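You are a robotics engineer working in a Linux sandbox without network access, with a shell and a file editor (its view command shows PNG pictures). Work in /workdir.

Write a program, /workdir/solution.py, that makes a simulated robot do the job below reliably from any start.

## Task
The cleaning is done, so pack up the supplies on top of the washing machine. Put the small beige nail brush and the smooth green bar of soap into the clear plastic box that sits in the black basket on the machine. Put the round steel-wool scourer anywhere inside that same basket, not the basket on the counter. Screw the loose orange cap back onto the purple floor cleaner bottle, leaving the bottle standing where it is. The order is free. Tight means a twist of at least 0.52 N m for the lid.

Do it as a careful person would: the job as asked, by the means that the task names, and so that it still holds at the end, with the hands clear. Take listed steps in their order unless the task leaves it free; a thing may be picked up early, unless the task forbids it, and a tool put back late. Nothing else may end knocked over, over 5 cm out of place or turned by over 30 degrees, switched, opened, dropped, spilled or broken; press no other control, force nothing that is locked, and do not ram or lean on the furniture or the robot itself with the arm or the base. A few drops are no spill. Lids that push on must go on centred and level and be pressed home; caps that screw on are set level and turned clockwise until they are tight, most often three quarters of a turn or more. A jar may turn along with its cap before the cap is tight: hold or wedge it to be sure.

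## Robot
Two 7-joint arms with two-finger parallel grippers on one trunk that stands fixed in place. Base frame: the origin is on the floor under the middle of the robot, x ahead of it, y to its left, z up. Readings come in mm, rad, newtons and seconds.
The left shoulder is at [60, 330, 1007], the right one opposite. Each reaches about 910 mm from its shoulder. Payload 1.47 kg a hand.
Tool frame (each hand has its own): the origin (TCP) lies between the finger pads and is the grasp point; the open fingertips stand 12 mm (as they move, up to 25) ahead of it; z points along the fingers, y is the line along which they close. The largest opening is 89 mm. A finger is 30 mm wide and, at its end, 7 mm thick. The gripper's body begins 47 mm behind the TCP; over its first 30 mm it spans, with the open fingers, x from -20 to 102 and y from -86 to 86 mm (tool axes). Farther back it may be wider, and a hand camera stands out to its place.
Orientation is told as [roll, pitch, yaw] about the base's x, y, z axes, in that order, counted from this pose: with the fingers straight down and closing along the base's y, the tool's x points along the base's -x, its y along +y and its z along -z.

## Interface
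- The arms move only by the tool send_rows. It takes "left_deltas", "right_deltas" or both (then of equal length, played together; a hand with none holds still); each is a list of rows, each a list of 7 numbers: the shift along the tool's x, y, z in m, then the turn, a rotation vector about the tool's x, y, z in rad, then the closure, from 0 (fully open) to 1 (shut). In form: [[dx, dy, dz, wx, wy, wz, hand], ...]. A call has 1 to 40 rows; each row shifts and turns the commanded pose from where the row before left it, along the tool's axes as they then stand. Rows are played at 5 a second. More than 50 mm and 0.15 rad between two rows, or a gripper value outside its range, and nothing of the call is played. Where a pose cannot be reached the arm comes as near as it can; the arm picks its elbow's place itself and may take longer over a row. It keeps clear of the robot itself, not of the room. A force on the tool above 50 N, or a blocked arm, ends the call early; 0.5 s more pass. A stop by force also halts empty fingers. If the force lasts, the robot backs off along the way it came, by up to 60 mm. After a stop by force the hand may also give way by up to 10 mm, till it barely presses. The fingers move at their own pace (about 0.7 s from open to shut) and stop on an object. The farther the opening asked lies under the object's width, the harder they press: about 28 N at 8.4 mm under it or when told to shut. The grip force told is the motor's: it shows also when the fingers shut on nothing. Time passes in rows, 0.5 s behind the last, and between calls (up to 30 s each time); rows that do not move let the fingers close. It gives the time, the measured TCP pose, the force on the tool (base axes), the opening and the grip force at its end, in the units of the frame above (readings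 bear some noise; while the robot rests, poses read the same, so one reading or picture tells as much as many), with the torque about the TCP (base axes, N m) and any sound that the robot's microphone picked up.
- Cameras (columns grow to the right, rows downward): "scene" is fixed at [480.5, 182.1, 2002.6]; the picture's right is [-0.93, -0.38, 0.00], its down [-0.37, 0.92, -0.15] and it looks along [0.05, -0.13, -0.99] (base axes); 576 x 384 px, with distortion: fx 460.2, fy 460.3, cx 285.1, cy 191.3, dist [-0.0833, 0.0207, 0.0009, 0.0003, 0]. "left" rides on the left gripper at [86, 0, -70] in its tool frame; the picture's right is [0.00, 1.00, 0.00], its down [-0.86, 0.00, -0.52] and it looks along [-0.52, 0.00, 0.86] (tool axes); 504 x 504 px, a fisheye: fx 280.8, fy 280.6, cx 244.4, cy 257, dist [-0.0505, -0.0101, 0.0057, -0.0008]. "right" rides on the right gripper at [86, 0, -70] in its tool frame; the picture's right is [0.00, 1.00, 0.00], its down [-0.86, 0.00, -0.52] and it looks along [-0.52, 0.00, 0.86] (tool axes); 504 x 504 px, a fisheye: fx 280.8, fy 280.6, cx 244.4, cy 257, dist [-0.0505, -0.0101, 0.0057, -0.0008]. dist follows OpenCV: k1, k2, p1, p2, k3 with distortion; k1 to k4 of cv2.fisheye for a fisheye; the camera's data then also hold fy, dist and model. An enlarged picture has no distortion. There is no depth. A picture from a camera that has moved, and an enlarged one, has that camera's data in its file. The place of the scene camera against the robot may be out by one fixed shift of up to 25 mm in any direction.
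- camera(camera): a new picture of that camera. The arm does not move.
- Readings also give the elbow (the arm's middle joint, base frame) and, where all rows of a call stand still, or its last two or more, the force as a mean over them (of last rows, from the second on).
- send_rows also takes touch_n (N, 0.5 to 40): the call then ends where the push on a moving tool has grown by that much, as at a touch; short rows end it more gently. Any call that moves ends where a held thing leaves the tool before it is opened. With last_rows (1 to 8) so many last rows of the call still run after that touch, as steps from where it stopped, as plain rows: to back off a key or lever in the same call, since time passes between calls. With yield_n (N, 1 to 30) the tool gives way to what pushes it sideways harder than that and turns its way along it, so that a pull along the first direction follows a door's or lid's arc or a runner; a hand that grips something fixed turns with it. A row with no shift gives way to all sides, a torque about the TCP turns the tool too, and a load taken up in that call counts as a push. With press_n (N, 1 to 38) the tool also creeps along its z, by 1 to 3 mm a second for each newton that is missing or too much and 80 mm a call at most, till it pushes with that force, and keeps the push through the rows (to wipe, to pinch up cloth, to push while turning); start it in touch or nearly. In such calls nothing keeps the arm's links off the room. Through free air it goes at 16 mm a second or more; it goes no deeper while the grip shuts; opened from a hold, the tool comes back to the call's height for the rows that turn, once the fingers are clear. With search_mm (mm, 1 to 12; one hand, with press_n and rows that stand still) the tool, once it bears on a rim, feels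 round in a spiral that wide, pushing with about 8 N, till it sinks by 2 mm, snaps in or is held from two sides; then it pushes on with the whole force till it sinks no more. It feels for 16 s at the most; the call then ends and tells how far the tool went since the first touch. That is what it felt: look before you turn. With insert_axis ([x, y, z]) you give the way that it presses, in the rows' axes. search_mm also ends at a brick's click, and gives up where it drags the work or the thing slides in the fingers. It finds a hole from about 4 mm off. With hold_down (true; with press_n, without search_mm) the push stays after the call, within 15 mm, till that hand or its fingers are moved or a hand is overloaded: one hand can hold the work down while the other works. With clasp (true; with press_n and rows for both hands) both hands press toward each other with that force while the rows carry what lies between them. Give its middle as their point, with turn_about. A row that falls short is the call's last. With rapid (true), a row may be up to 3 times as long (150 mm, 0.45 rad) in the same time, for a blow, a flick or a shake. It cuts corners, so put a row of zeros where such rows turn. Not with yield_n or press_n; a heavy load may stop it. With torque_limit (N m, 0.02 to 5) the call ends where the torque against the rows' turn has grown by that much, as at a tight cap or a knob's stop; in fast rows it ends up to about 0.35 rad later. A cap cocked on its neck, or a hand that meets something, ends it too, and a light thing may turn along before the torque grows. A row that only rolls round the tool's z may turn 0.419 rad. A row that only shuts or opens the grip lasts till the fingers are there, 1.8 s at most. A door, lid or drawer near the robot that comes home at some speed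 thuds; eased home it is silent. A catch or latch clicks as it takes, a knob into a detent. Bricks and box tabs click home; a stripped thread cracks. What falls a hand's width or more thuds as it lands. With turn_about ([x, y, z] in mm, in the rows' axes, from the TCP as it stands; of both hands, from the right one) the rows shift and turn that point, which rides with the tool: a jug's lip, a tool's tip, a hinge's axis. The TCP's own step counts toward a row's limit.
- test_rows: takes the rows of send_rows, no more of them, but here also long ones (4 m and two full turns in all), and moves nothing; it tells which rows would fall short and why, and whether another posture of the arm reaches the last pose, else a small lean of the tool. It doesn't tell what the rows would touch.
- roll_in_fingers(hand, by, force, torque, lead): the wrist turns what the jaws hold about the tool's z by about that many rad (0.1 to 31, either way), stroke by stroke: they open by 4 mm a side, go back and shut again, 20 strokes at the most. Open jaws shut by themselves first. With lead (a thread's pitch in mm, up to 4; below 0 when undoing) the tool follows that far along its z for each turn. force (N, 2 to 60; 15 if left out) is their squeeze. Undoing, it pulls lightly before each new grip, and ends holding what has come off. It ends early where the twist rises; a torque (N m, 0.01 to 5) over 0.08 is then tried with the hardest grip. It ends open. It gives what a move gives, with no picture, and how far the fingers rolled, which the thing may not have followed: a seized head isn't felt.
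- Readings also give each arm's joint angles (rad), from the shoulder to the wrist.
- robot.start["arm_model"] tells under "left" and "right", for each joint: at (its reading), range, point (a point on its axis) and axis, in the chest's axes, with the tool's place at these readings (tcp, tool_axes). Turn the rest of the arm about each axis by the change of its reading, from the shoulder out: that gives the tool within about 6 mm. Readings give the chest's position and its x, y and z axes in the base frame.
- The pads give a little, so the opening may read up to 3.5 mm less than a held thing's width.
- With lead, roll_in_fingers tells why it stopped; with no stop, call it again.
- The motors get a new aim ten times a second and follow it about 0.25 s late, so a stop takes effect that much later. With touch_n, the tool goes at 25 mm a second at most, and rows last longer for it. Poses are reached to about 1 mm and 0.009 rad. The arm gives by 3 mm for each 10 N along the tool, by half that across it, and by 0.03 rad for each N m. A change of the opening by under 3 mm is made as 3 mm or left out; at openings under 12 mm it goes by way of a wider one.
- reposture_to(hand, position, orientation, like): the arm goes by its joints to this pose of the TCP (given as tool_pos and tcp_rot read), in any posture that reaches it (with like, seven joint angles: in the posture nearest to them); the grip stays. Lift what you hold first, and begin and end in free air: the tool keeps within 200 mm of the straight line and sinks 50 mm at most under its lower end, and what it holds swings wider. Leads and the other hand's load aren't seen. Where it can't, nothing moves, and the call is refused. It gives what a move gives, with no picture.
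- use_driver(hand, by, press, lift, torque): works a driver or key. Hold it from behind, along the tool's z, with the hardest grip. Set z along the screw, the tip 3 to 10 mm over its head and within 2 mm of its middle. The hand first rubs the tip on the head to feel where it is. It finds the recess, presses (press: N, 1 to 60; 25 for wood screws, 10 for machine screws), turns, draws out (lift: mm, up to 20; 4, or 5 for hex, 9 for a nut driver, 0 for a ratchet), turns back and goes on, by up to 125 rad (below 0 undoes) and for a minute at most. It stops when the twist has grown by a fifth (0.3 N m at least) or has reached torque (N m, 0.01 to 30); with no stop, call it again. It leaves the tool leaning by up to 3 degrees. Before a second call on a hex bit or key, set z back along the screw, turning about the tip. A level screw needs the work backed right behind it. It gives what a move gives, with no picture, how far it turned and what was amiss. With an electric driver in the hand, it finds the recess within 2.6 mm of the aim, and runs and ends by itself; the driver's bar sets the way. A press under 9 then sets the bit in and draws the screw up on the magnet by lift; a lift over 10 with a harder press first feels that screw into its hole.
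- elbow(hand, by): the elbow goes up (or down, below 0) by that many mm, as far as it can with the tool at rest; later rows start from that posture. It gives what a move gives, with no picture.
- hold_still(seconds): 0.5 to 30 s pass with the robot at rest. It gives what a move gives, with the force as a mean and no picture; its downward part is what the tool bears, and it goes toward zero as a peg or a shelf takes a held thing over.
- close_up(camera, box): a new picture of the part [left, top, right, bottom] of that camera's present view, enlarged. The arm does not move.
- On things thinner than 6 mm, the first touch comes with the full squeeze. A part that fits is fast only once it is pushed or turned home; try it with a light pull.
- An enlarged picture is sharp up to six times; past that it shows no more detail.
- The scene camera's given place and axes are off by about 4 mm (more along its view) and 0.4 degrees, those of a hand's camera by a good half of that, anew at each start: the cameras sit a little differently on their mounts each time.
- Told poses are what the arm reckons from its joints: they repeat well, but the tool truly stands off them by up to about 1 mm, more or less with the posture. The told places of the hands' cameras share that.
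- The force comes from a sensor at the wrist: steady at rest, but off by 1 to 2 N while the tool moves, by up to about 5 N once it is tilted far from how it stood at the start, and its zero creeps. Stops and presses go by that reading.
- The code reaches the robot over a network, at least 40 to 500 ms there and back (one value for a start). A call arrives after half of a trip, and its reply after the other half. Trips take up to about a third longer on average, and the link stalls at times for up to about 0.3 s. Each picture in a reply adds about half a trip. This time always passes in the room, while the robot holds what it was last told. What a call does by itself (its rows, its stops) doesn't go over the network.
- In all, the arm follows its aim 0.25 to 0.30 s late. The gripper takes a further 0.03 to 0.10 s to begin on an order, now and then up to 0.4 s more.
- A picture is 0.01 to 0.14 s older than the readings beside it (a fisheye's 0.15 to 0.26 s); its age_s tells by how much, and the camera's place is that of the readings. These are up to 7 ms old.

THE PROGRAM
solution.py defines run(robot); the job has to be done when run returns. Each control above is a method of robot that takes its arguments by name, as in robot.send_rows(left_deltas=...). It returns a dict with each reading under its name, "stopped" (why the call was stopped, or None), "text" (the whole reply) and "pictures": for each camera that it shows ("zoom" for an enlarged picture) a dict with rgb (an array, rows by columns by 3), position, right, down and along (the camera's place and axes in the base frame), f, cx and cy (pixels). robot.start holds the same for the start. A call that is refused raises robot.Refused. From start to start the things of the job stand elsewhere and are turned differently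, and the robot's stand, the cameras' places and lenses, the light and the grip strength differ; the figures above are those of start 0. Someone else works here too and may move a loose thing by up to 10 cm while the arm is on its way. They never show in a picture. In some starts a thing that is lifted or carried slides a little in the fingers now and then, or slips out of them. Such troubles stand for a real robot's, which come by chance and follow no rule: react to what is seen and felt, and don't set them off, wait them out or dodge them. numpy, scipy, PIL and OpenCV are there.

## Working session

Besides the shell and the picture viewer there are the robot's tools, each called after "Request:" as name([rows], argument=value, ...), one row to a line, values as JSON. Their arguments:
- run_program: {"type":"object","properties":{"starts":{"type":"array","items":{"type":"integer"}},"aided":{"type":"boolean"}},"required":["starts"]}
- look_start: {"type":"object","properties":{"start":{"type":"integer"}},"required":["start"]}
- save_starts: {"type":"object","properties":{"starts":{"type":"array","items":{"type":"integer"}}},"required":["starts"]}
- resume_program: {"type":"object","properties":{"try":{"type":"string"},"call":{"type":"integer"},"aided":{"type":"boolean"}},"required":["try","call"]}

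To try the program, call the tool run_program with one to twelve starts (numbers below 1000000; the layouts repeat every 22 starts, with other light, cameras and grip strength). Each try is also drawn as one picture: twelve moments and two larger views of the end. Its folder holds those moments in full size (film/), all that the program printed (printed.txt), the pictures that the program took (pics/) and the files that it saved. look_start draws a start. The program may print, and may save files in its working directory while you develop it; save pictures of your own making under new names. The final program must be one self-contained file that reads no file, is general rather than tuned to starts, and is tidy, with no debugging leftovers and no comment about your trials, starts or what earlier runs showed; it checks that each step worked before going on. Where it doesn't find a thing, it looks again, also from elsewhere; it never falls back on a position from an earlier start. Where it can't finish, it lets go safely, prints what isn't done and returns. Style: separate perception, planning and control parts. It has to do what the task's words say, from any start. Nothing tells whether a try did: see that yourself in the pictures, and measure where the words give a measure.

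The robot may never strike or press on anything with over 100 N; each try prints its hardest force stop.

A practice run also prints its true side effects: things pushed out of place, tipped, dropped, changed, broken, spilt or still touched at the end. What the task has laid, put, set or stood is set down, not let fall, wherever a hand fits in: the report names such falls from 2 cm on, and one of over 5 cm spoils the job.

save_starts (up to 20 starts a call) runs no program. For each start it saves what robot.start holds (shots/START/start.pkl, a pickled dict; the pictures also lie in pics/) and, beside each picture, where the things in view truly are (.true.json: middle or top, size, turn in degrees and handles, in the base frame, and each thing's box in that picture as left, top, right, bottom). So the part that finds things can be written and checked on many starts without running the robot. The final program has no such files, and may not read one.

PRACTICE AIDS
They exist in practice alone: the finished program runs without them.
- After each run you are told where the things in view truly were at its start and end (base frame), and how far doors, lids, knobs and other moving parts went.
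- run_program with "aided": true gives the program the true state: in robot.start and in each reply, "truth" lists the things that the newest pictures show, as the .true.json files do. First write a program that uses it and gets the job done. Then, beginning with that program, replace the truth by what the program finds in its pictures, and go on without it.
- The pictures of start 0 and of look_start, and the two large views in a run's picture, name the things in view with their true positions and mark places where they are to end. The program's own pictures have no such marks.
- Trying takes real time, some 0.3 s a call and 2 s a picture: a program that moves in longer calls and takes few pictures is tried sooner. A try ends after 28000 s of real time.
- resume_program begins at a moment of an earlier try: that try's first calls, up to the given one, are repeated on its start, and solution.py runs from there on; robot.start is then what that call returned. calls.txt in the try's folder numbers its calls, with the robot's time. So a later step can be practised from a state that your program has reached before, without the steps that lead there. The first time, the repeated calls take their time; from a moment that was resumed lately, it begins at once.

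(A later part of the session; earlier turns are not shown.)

Request:
run_program(starts=[2], aided=true)

```text
start 2: the program ran to its end; ended at 69 s after 32 calls; force stops 0; side effects: floor cleaner is still touched; picture: runs/008_start2/film.png
truly, at the start (base frame, mm): nail brush middle [740.0, -210.0, 867.0], turned 90.0 degrees; clear box top [756.0, 128.0, 858.0], turned -38.0 degrees; bar of soap middle [489.0, -211.0, 868.0], turned 92.0 degrees; steel scourer middle [460.0, -33.0, 867.0], turned 0.0 degrees; spare basket middle [740.0, 110.0, 923.0], turned -38.0 degrees; cleaner bottle middle [452.0, 157.0, 974.0], turned -95.0 degrees; washer power button middle [438.0, -102.0, 850.0], slid to -0.0 (shut 0.0, open 2.0); washer start button middle [457.0, -137.0, 850.0], slid to -0.0 (shut 0.0, open 2.0); lid middle [450.0, 60.0, 862.0], turned 0.0 degrees; spare checked cloth middle [657.0, 21.0, 933.0], its own corners [[572.0, 82.0, 861.0], [731.0, -41.0, 859.0], [747.0, -24.0, 894.0], [591.0, 106.0, 895.0]], 17% lying open
truly, at the end (base frame, mm): nail brush middle [740.0, -210.0, 867.0], turned 90.0 degrees; clear box top [756.0, 128.0, 858.0], turned -38.0 degrees; bar of soap middle [489.0, -211.0, 868.0], turned 92.0 degrees; steel scourer middle [460.0, -33.0, 867.0], turned 0.0 degrees; spare basket middle [740.0, 110.0, 923.0], turned -38.0 degrees; cleaner bottle middle [451.0, 189.0, 974.0], turned -104.0 degrees; lid middle [451.0, 189.0, 1090.0], turned -90.0 degrees; spare checked cloth middle [657.0, 21.0, 933.0], its own corners [[572.0, 82.0, 861.0], [731.0, -41.0, 859.0], [747.0, -24.0, 894.0], [591.0, 106.0, 895.0]], 17% lying open; washer power button middle [438.0, -102.0, 850.0], slid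 to -0.0 (shut 0.0, open 2.0); washing machine lid middle [702.0, 29.0, 843.0], turned to -0.0 degrees (shut 0.0, open 98.0); clear plastic box middle [756.0, 128.0, 887.0], turned -38.0 degrees; washer start button middle [457.0, -137.0, 850.0], slid to -0.0 (shut 0.0, open 2.0)
truly, parts that move: washer power button slides from 0 (shut) to 2 (open) mm: -0 at the start, -0 to -0 on the way, -0 at the end; washer start button slides from 0 (shut) to 2 (open) mm: -0 at the start, -0 to -0 on the way, -0 at the end; washing machine lid turns from 0 (shut) to 98 (open) degrees: -0 at the start, -0 to -0 on the way, -0 at the end
.7 994.8] [1.037, 1.571, -0.728] F [0.8, 0.3, 0.0] T [0.01, 0.0, 0.13] w 88.9 0.1 q7 -2.674 | None
68 t 27.1 [450.  177.8 994.7] [1.045, 1.571, -0.721] F [0.8, 0.2, -0.1] T [0.01, 0.0, 0.12] w 68.0 0.0 q7 -2.674 | None
held t 28.9 [449.3 177.8 995.1] [2.012, 1.569, 0.248] F [0.6, 0.2, 0.3] T [-0.18, -0.17, 0.13] w 60.5 26.4 q7 -2.676 | None
[('cleaner bottle', [451.0, 191.0, 974.0], -101.0, 0), ('lid', [450.0, 189.0, 1147.0], -180.0, 1)]
[('cleaner bottle', [451.0, 191.0, 974.0], -101.0, 0), ('lid', [450.0, 189.0, 1147.0], -180.0, 1)]
hover t 33.3 [ 451.3  191.4 1135.1] [-0.003, 0.003, 3.136] F [0.0, -0.4, 0.3] T [0.05, -0.01, 0.0] w 39.2 23.4 q7 0.342 | None
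touch t 35.2 [ 451.3  191.5 1128.4] [-0.003, 0.003, 3.136] F [-0.5, -0.5, 1.1] T [0.01, -0.06, 0.0] w 39.2 22.7 q7 0.342 | stopped in row 5 (left hand): the force on the tool changed by as much as was asked; the commanded pose now lies on the row's line, as far along as the tool got
holder t 35.2 [449.2 177.9 995. ] [2.009, 1.567, 0.242] F [1.1, 0.4, -0.3] T [-0.15, 0.0, 0.11] w 60.5 26.8 q7 -2.677 | stopped in row 5 (left hand): the force on the tool changed by as much as was asked; the commanded pose now lies on the row's line, as far along as the tool got
[('cleaner bottle', [451.0, 191.0, 974.0], -101.0, 0), ('lid', [450.0, 191.0, 1110.0], 180.0, 0)]
   >> ["left joints allow a turn about the tool's z of: [3.491, -2.793]", 'the left tool went since the first touch: [1.4, -0.3, -17.4]', 'stopped in row 5 (left hand): it sank and bears again, or is held from two sides; the commanded pose is now the measured one']
search t 40.6 [ 453.4  191.  1111. ] [-0.004, 0.002, 3.135] F [-0.5, -0.2, 0.6] T [0.04, -0.01, -0.01] w 39.2 22.9 q7 0.34 | stopped in row 5 (left hand): it sank and bears again, or is held from two sides; the commanded pose is now the measured one
[('cleaner bottle', [452.0, 190.0, 974.0], -101.0, 0), ('lid', [452.0, 190.0, 1093.0], 180.0, 0)]
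   >> ['fingers rolled: 4.485', 'strokes: 4', 'stopped: the twist at the wrist rose to the torque asked for']
roll t 67.9 [ 453.   190.2 1108.6] [-0.003, 0.007, 2.662] F [-0.2, -0.5, -0.2] T [0.07, -0.02, 0.0] w 58.3 0.1 q7 -0.141 | the twist at the wrist rose to the torque asked for
holder t 67.9 [449.4 177.9 995.1] [2.604, 1.571, 0.837] F [1.5, 2.5, -0.3] T [0.06, 0.02, 0.15] w 60.5 26.5 q7 -2.676 | the twist at the wrist rose to the torque asked for
[('cleaner bottle', [451.0, 189.0, 974.0], -104.0, 0), ('lid', [451.0, 189.0, 1090.0], -90.0, 0)]
```

```bash
cd /workdir; ls; wc -l src/*.py dev/*.py; cat src/a_head.py src/b_things.py src/c_geometry.py
```

```text
__pycache__
dev
pics
probe.sh
runs
shots
solution.py
src
start0
tab.py
   14 src/a_head.py
   37 src/b_things.py
   88 src/c_geometry.py
  141 src/e1_kinematics.py
  160 src/e2_world.py
   41 src/e4_bottle.py
   81 src/f1_control.py
   38 dev/aid.py
   33 dev/base.py
   40 dev/cam.py
   36 dev/kin.py
   10 dev/mont.py
   54 dev/p1.py
   82 dev/p2.py
   16 dev/t1.py
   15 dev/t2.py
   20 dev/t3.py
   35 dev/t4.py
   19 dev/t5.py
   10 dev/t6.py
   23 dev/t7.py
   24 dev/t8.py
 1017 total
"""Pack up the cleaning supplies on the washing machine and cap the floor cleaner.

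Parts: what is known of the things, geometry, perception, planning, control, and the job itself.
Lengths are in mm, angles in rad, forces in N, and everything is in the robot's base frame.
"""
import itertools
from dataclasses import dataclass, field

import cv2
import numpy as np
from scipy import ndimage, optimize
from scipy.spatial.transform import Rotation

HANDS = ("left", "right")


# ======================================================================================
# What the things are like
# ======================================================================================

TOP_Z = 850.0                          # height of the machine's top
MACHINE_HALF = (280.0, 297.0)          # half its depth (front to back) and half its width
BACK_GAP, SIDE_GAP = 45.0, 170.0       # room between it and the walls behind it and to its left
COUNTER_GAP, COUNTER_Z = 90.0, 1130.0  # room to its right, and the height of the clutter there

BOX_FLOOR_Z, BOX_RIM_Z = 858.0, 920.0
BOX_FLOOR_HALF, BOX_RIM_HALF, BOX_CORNER = (84.5, 49.5), (94.5, 59.5), 20.0
BASKET_FLOOR_Z, BASKET_RIM_Z = 855.0, 996.0
BASKET_FLOOR_HALF, BASKET_RIM_HALF, BASKET_CORNER = (138.0, 102.0), (156.0, 120.0), 58.0
BASKET_HANDLE_REACH = 191.0

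NECK_Z, NECK_RADIUS = 1098.0, 17.0
# height above the machine, half-width and half-thickness of the bottle
BOTTLE_PROFILE = np.array([(0, 50, 31), (150, 50, 31), (165, 48, 30), (180, 41, 28), (200, 28, 23), (215, 19, 18), (222, 17, 17), (248, 17, 17)], float)


@dataclass(frozen=True)
class Shape:
    """A small thing as it lies: a slab with rounded corners."""
    length: float
    width: float
    height: float
    corner: float

    @property
    def round(self):
        return self.length == self.width


SHAPES = {"soap": Shape(87, 57, 30, 20), "brush": Shape(95, 36, 34, 11),
          "scourer": Shape(74, 74, 35, 37), "cap": Shape(40, 40, 24, 20)}


# ======================================================================================
# Geometry
# ======================================================================================

X, Y, Z = np.eye(3)
FINGERS_DOWN = np.diag([-1.0, 1.0, -1.0])


def turn(axis, angle):
    """Rotation matrices about one unit axis, for an angle or an array of angles."""
    k = np.cross(np.eye(3), axis)
    angle = np.asarray(angle, float)[..., None, None]
    return np.eye(3) + np.sin(angle) * k + (1 - np.cos(angle)) * (k @ k)


def tool_axes(yaw, pitch=0.0, roll=0.0):
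    """Tool orientation over a thing whose length lies along yaw: pitched about the closing line, then rolled."""
    return turn(Z, yaw) @ turn(X, roll) @ turn(Y, pitch) @ FINGERS_DOWN


def roll_pitch_yaw(axes):
    """A tool orientation as the robot tells it."""
    spin = axes @ FINGERS_DOWN
    yaw = np.arctan2(spin[1, 0], spin[0, 0])
    rest = turn(Z, -yaw) @ spin
    return [float(np.arctan2(-rest[1, 2], rest[1, 1])), float(np.arctan2(-rest[2, 0], rest[0, 0])), float(yaw)]


def rotation_between(start, end):
    """Rotation vector(s), in base axes, that take one orientation to another."""
    return Rotation.from_matrix(end @ np.swapaxes(start, -1, -2)).as_rotvec()


def wrap(angle, period=2 * np.pi):
    return (angle + period / 2) % period - period / 2


def unit(vector):
    return vector / np.linalg.norm(vector, axis=-1, keepdims=True)


def outline_distance(u, v, half_u, half_v, corner):
    """Signed distance from a rounded rectangle's outline; below zero inside."""
    du, dv = np.abs(u) - half_u + corner, np.abs(v) - half_v + corner
    return np.hypot(np.maximum(du, 0), np.maximum(dv, 0)) + np.minimum(np.maximum(du, dv), 0) - corner


def outline(half_u, half_v, corner, spacing):
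    """Evenly spaced points on a rounded rectangle, and its outward normals there."""
    angles = np.concatenate([np.linspace(k, k + 1, 12) for k in range(4)]) * np.pi / 2
    signs = np.repeat([(1, 1), (-1, 1), (-1, -1), (1, -1)], 12, axis=0)
    normals = np.stack([np.cos(angles), np.sin(angles)], 1)
    dense = np.hstack([signs * (half_u - corner, half_v - corner) + corner * normals, normals])
    dense = np.vstack([dense, dense[:1]])
    along = np.r_[0, np.cumsum(np.linalg.norm(np.diff(dense[:, :2], axis=0), axis=1) + 1e-9)]
    at = np.linspace(0, along[-1], int(np.ceil(along[-1] / spacing)), endpoint=False)
    even = np.stack([np.interp(at, along, column) for column in dense.T], 1)
    return even[:, :2], unit(even[:, 2:])


@dataclass(frozen=True)
class Place:
    """Where something stands, seen from above, and the height of what it stands on."""
    x: float
    y: float
    yaw: float = 0.0
    z: float = TOP_Z

    @property
    def xy(self):
        return np.array([self.x, self.y])

    def local(self, points):
        """Coordinates of points along and across this place's direction."""
        dx, dy = points[..., 0] - self.x, points[..., 1] - self.y
        c, s = np.cos(self.yaw), np.sin(self.yaw)
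        return c * dx + s * dy, c * dy - s * dx

    def point(self, u, v, z):
        """Base-frame point(s) at u along and v across this place's direction, at height z."""
        c, s = np.cos(self.yaw), np.sin(self.yaw)
        return np.stack(np.broadcast_arrays(self.x + c * u - s * v, self.y + s * u + c * v, z), -1).astype(float)

    def shifted(self, u, v, yaw=0.0, z=None):
        x, y, _ = self.point(u, v, 0.0)
        return Place(float(x), float(y), self.yaw + yaw, self.z if z is None else z)
```

```bash
cd /workdir; cat src/e1_kinematics.py src/e2_world.py
```

```text
# ======================================================================================
# Planning: the robot's body
# ======================================================================================

OPEN_WIDTH = 88.8
JOINT_MARGIN = 0.12     # the arm swings its elbow about once a joint nears its stop
LEAST_ELBOW_BEND = 0.68

# Balls that cover the right arm (the left is its mirror image): the number of joints that move
# the ball, its place from the shoulder with all joints at zero, and its radius.
ARM_BALLS = np.array([
    (0, 0, 0, -210, 63), (0, 0, 0, -130, 55), (1, 0, 0, -60, 50), (1, 0, 0, 0, 50), (1, 0, 45, 0, 50),
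    (2, 0, 95, 0, 50), (2, 0, 95, 60, 44), (2, 0, 90, 120, 44), (2, 0, 45, 140, 46), (2, 0, 0, 165, 46),
    (3, 10, 0, 230, 46), (3, 52, 0, 293, 48), (3, 52, -40, 293, 48),
    (4, 52, -85, 293, 45), (4, 15, -88, 335, 40), (4, -20, -80, 385, 40), (4, -25, -40, 405, 40), (4, -25, 0, 425, 42),
    (5, -25, 0, 475, 42), (5, -25, -35, 500, 40), (5, -25, -75, 530, 34), (5, -25, -82, 580, 34), (5, -25, -68, 635, 44),
    (6, -25, -20, 635, 42), (6, -25, 20, 635, 44), (6, -62, 5, 635, 44), (6, -101, 0, 630, 42), (6, -101, 0, 680, 40)], float)

# Balls that cover the gripper's body, the box on its back and its camera, in the tool frame.
HAND_BALLS = np.array(
    [(0, y, -66, 21) for y in (-32, -11, 11, 32)] + [(0, y, -88, 30) for y in (-23, 0, 23)]
    + [(0, y, -116, 37) for y in (-14, 14)] + [(0, 0, z, 39) for z in (-145, -168, -190)]
    + [(-47, y, z, 10) for y in (-9, 9) for z in (-85, -104)]
    + [(50, 0, -112, 8), (68, 0, -99, 9), (93, 0, -80, 20)], float)
CAMERA_IN_TOOL = np.array([86.0, 0.0, -70.0])


def tip_reach(width):
    """How far the fingertips stand ahead of the TCP at this opening; they swing on links."""
    return np.sqrt(57.7 ** 2 - (width / 2 - 8) ** 2) - 32.2


def hand_balls(width):
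    """Balls that cover a gripper at this opening, in the tool frame; the fingers' come first."""
    behind = np.r_[2.5:40:6.0, 44:80:5.0]
    outward = np.interp(behind, (0, 7, 9, 40, 46, 60, 76), (7, 7, 13, 13, 17, 31, 45)) - 2.5
    fingers = [(x, side * (width / 2 + out), tip_reach(width) - back, 2.5)
               for back, out in zip(behind, outward) for x in (-12.5, 0, 12.5) for side in (-1, 1)]
    return np.vstack([fingers, HAND_BALLS])


class Arm:
    """One arm's kinematics. Postures are arrays of seven joint angles, with any leading axes."""

    def __init__(self, start, hand):
        model = start["arm_model"][hand]
        chest_axes, chest = np.array(start["chest axes"]), np.array(start["chest position"])
        self.hand, self.side = hand, 1.0 if hand == "right" else -1.0
        self.limits = np.array(model["range"]) + (JOINT_MARGIN, -JOINT_MARGIN)
        self.limits[3, 0] = LEAST_ELBOW_BEND
        self.points = np.array(model["point"]) @ chest_axes + chest
        self.axes = unit(np.array(model["axis"]) @ chest_axes)
        self.tcp = np.array(model["tcp"]) @ chest_axes + chest
        self.tool_frame = Rotation.from_matrix((np.array(model["tool_axes"]) @ chest_axes).T).as_matrix()
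        self.tcp, self.tool_frame, self.points, self.axes = self.chain(-np.array(model["at"]))
        self.shoulder = self.points[0]
        self.ball_link = ARM_BALLS[:, 0].astype(int)
        self.ball_home = self.shoulder + ARM_BALLS[:, 1:4] * (1, self.side, 1)

    def links(self, q):
        """Rotation and shift of each link, from the fixed base out to the hand."""
        spin = [np.broadcast_to(np.eye(3), q.shape[:-1] + (3, 3))]
        shift = [np.zeros(q.shape[:-1] + (3,))]
        for joint in range(7):
            spin.append(spin[-1] @ turn(self.axes[joint], q[..., joint]))
            shift.append(shift[-1] + (spin[-2] - spin[-1]) @ self.points[joint])
        return np.stack(spin, -3), np.stack(shift, -2)

    def chain(self, q):
        """TCP, tool orientation, and a point on and the direction of each joint's axis."""
        spin, shift = self.links(q)
        points = np.einsum("...kij,kj->...ki", spin[..., :7, :, :], self.points) + shift[..., :7, :]
        axes = np.einsum("...kij,kj->...ki", spin[..., :7, :, :], self.axes)
        return spin[..., 7, :, :] @ self.tcp + shift[..., 7, :], spin[..., 7, :, :] @ self.tool_frame, points, axes

    def tool(self, q):
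        return self.chain(q)[:2]

    def balls(self, q):
        """Centres of the balls that cover the arm up to its wrist."""
        spin, shift = self.links(q)
        return np.einsum("...kij,kj->...ki", spin[..., self.ball_link, :, :], self.ball_home) + shift[..., self.ball_link, :]

    def follow(self, q, position, axes, steps=4, hold_swivel=False):
        """Least joint motion from postures q (n, 7) to tool poses, as the arm itself follows rows."""
        q = q.copy()
        for step in range(steps + 1):
            tcp, frame, points, directions = self.chain(q)
            error = np.hstack([(position - tcp) / 300, rotation_between(frame, axes)])
            if step == steps:
                break
            jacobian = np.concatenate([np.cross(directions, tcp[:, None] - points) / 300, directions], 2)
            if hold_swivel:
                jacobian[:, 2] = 0
            gram = np.swapaxes(jacobian, 1, 2) @ jacobian + 1e-4 * np.eye(6)
            change = (jacobian @ np.linalg.solve(gram, error[..., None]))[..., 0]
            q += change / np.maximum(1, np.abs(change).max(1, keepdims=True) / 0.5)
        return q, np.abs(error).max(1) < 2e-3

    def allowed(self, q):
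        return np.all((q > self.limits[:, 0]) & (q < self.limits[:, 1]), -1)

    def postures(self, position, axes, swivels=(0.0, -0.4, 0.4), wrists=((0.0, 1.4),)):
        """Elbow-up postures that reach the given tool poses: (index of the pose, posture) as two arrays."""
        options = np.array([(swivel, *wrist) for swivel in swivels for wrist in wrists])
        index = np.repeat(np.arange(len(position)), len(options))
        options = np.tile(options, (len(position), 1))
        wrist = (position - 247 * axes[..., 2] - self.shoulder)[index]
        near = np.linalg.norm(wrist, axis=1) < 730
        index, options, wrist = index[near], options[near], wrist[near]
        if not len(index):
            return index, np.zeros((0, 7))
        q = np.zeros((len(index), 7))
        q[:, 0] = self.side * np.arctan2(wrist[:, 1], wrist[:, 0]) - 0.7 * options[:, 0]
        q[:, 1], q[:, 3] = 0.3, 1.4
        q[:, [2, 4, 5]] = options
        _, frame, _, directions = self.chain(q)
        wanted = axes[index][..., 0]
        q[:, 6] = np.arctan2((np.cross(frame[..., 0], wanted) * directions[:, 6]).sum(1), (frame[..., 0] * wanted).sum(1))
        q, reached = self.follow(q, position[index], axes[index], steps=14, hold_swivel=True)
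        q = wrap(q)
        good = reached & self.allowed(q)
        return index[good], q[good]

    def trace(self, q, stops, step=22.0):
        """Postures (n, samples, 7) along straight tool paths through stops, and which paths the arm can follow."""
        position, axes = self.tool(q)
        path, good = [q], np.ones(len(q), bool)
        for end, end_axes in stops:
            spin = rotation_between(axes, end_axes)
            count = int(np.ceil(max(np.linalg.norm(end - position, axis=-1).max() / step,
                                    np.linalg.norm(spin, axis=-1).max() / 0.15, 1)))
            for share in np.arange(1, count + 1) / count:
                q, reached = self.follow(q, position + share * (end - position),
                                         Rotation.from_rotvec(share * spin).as_matrix() @ axes, steps=3)
                good &= reached & self.allowed(q)
                path.append(q)
            position, axes = end, end_axes
        return np.stack(path, 1), good


# ======================================================================================
# Planning: obstacles and free moves
# ======================================================================================

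ARM_MARGIN = 14.0       # kept round the arm's links on top of any clearance asked for the hand


@dataclass
class World:
    """What is known of the scene."""
    machine: Place
    box: Place = None
    basket: Place = None     # its v axis points to the side where the cloth hangs
    bottle: Place = None
    things: dict = field(default_factory=dict)

    def room_gap(self, points):
        """Distance from the walls, the counter beside the machine and the robot's camera mast."""
        u, v = self.machine.local(points)
        walls = np.minimum(MACHINE_HALF[0] + BACK_GAP - u, MACHINE_HALF[1] + SIDE_GAP - v)
        counter = np.maximum(np.maximum(v + MACHINE_HALF[1] + COUNTER_GAP, -MACHINE_HALF[0] - u), points[..., 2] - COUNTER_Z)
        return np.minimum(np.minimum(walls, counter), np.hypot(points[..., 0] + 150, points[..., 1]) - 60)

    def top_gap(self, points):
        u, v = self.machine.local(points)
        return np.maximum(outline_distance(u, v, *MACHINE_HALF, 30.0), points[..., 2] - TOP_Z)

    def basket_gap(self, points):
        u, v = self.basket.local(points)
        z = points[..., 2]
        wall = tub_wall_gap(u, v, z, BASKET_FLOOR_Z, BASKET_RIM_Z, BASKET_FLOOR_HALF, BASKET_RIM_HALF, BASKET_CORNER) - 4
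        handle_middle = (BASKET_HANDLE_REACH + BASKET_RIM_HALF[0]) / 2
        handles = np.maximum(outline_distance(np.abs(u) - handle_middle, v, BASKET_HANDLE_REACH - handle_middle, 62, 10),
                             np.abs(z - BASKET_RIM_Z + 8) - 10)
        return np.minimum(wall, handles)

    def box_gap(self, points):
        u, v = self.box.local(points)
        floor_half = np.add(BOX_FLOOR_HALF, 2)
        return tub_wall_gap(u, v, points[..., 2], BOX_FLOOR_Z, BOX_RIM_Z, floor_half, BOX_RIM_HALF, BOX_CORNER) - 2

    def bottle_gap(self, points):
        u, v = self.bottle.local(points)
        height = points[..., 2] - TOP_Z
        half_u, half_v = (np.interp(height, BOTTLE_PROFILE[:, 0], BOTTLE_PROFILE[:, k]) for k in (1, 2))
        return above_or_beside(outline_distance(u, v, half_u, half_v, 0.9 * half_v), points[..., 2] - NECK_Z - 6)

    def thing_gap(self, name, points):
        place, shape = self.things[name], SHAPES[name]
        beside = outline_distance(*place.local(points), shape.length / 2, shape.width / 2, shape.corner)
        return above_or_beside(beside, points[..., 2] - place.z - shape.height)

    def gap(self, points, ignore=()):
        """Distance of points from the nearest obstacle that is not named in ignore."""
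        gap = self.room_gap(points)
        if "top" not in ignore:
            gap = np.minimum(gap, self.top_gap(points))
        low = points[..., 2] < NECK_Z + 120
        near, gaps = points[low], [gap[low]]
        for name, measure in (("basket", self.basket_gap), ("box", self.box_gap), ("bottle", self.bottle_gap)):
            if getattr(self, name) is not None and name not in ignore:
                gaps.append(measure(near))
        gaps += [self.thing_gap(name, near) for name in self.things if name not in ignore]
        gap[low] = np.min(gaps, 0)
        return gap


def above_or_beside(beside, above):
    return np.hypot(np.maximum(beside, 0), np.maximum(above, 0)) + np.minimum(np.maximum(beside, above), 0)


def tub_wall_gap(u, v, z, floor_z, rim_z, floor_half, rim_half, corner):
    """Distance from the middle of the flaring wall of an open tub."""
    half_u, half_v = (np.interp(z, (floor_z, rim_z), (floor_half[k], rim_half[k])) for k in (0, 1))
    return np.hypot(outline_distance(u, v, half_u, half_v, corner), np.maximum(z - rim_z, 0))


def carried(balls, position, axes):
    """Base-frame centres of tool-frame balls at the given tool poses."""
    return position[..., None, :] + balls[:, :3] @ np.swapaxes(axes, -1, -2)


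def ball_gap(centres, radii, other_centres, other_radii):
    """Least distance between two sets of balls."""
    squared = ((centres ** 2).sum(-1)[..., :, None] + (other_centres ** 2).sum(-1)[..., None, :]
               - 2 * centres @ np.swapaxes(other_centres, -1, -2))
    return (np.sqrt(np.maximum(squared, 0)) - radii[:, None] - other_radii).min((-1, -2))


def coarse(balls):
    """Fewer and larger balls for checks of the robot against itself."""
    small = balls[balls[:, 3] < 8][::7] + (0, 0, 0, 9)
    return np.vstack([small, balls[balls[:, 3] >= 8]])


class Space:
    """The free space of one arm while the other stands still."""

    def __init__(self, world, arm, other_balls):
        self.world, self.arm, self.other = world, arm, other_balls

    def hand_gap(self, position, axes, balls, ignore=()):
        """Clearance of what rides on the tool (balls in the tool frame) from the scene."""
        return (self.world.gap(carried(balls, position, axes), ignore) - balls[:, 3]).min(-1)

    def arm_gap(self, q, balls):
        """Clearance of the links from the scene, and of links and hand from the robot itself, less ARM_MARGIN."""
        link, radii = self.arm.ball_link, ARM_BALLS[:, 4]
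        links, balls = self.arm.balls(q), coarse(balls)
        hand = carried(balls, *self.arm.tool(q))
        moving, inner, outer = link > 1, link < 3, link > 5
        gap = (self.world.gap(links[..., moving, :]) - radii[moving]).min(-1)
        gap = np.minimum(gap, ball_gap(hand, balls[:, 3], links[..., link < 6, :], radii[link < 6]) + 8)
        gap = np.minimum(gap, ball_gap(links[..., outer, :], radii[outer], links[..., inner, :], radii[inner]))
        own, own_radii = np.concatenate([links[..., moving, :], hand], -2), np.r_[radii[moving], balls[:, 3]]
        return np.minimum(gap, ball_gap(own, own_radii, self.other[:, :3], self.other[:, 3])) - ARM_MARGIN

    def route(self, start, goal, balls, clearance=28.0, over_machine=False):
        """Postures to go through in free air, by straight joint moves, to get to the goal; or None."""
        def slack(q):
            position, axes = self.arm.tool(q)
            return np.stack([self.hand_gap(position, axes, balls) - clearance, self.arm_gap(q, balls) - 6], -1)

        least = np.minimum(slack(np.array([start, goal])).min(0) - 3, 0)

        def free(a, b):
            count = int(np.ceil((np.abs(b - a) @ (700, 700, 450, 500, 280, 280, 110)) / 20)) + 2
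            q = np.linspace(a, b, count)
            if over_machine:
                u, v = self.world.machine.local(self.arm.tool(np.vstack([q, start, goal]))[0])
                outside = outline_distance(u, v, *MACHINE_HALF, 30.0)
                if outside.max() > max(outside[-2:].max() + 5, -60):
                    return False
            return bool(np.all(slack(q[::5]) >= least) and np.all(slack(q) >= least))

        if free(start, goal):
            return [goal]
        random = np.random.default_rng(0)
        vias = start + random.uniform(-0.05, 1.05, (400, 1)) * (goal - start)
        vias += random.normal(size=(400, 7)) * (0.4, 0.4, 0.2, 0.45, 0.3, 0.4, 0.6) * random.uniform(0.3, 1.3, (400, 1))
        vias = vias[self.arm.allowed(vias)]
        vias = vias[np.all(slack(vias) >= 0, -1)]
        vias = vias[np.argsort(joint_distance(start, vias) + joint_distance(vias, goal))][:90]
        from_start, to_goal = [], []
        for via in vias:
            reached, leads_on = free(start, via), free(via, goal)
            if reached and leads_on:
                return [via, goal]
            from_start += [via] * reached
            to_goal += [via] * leads_on
        for first, second in itertools.product(from_start[:12], to_goal[:12]):
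            if free(first, second):
                return [first, second, goal]
        return None


def joint_distance(a, b):
    return np.linalg.norm((b - a) * (1.5, 1.5, 1.0, 1.2, 0.8, 0.8, 0.3), axis=-1)
```

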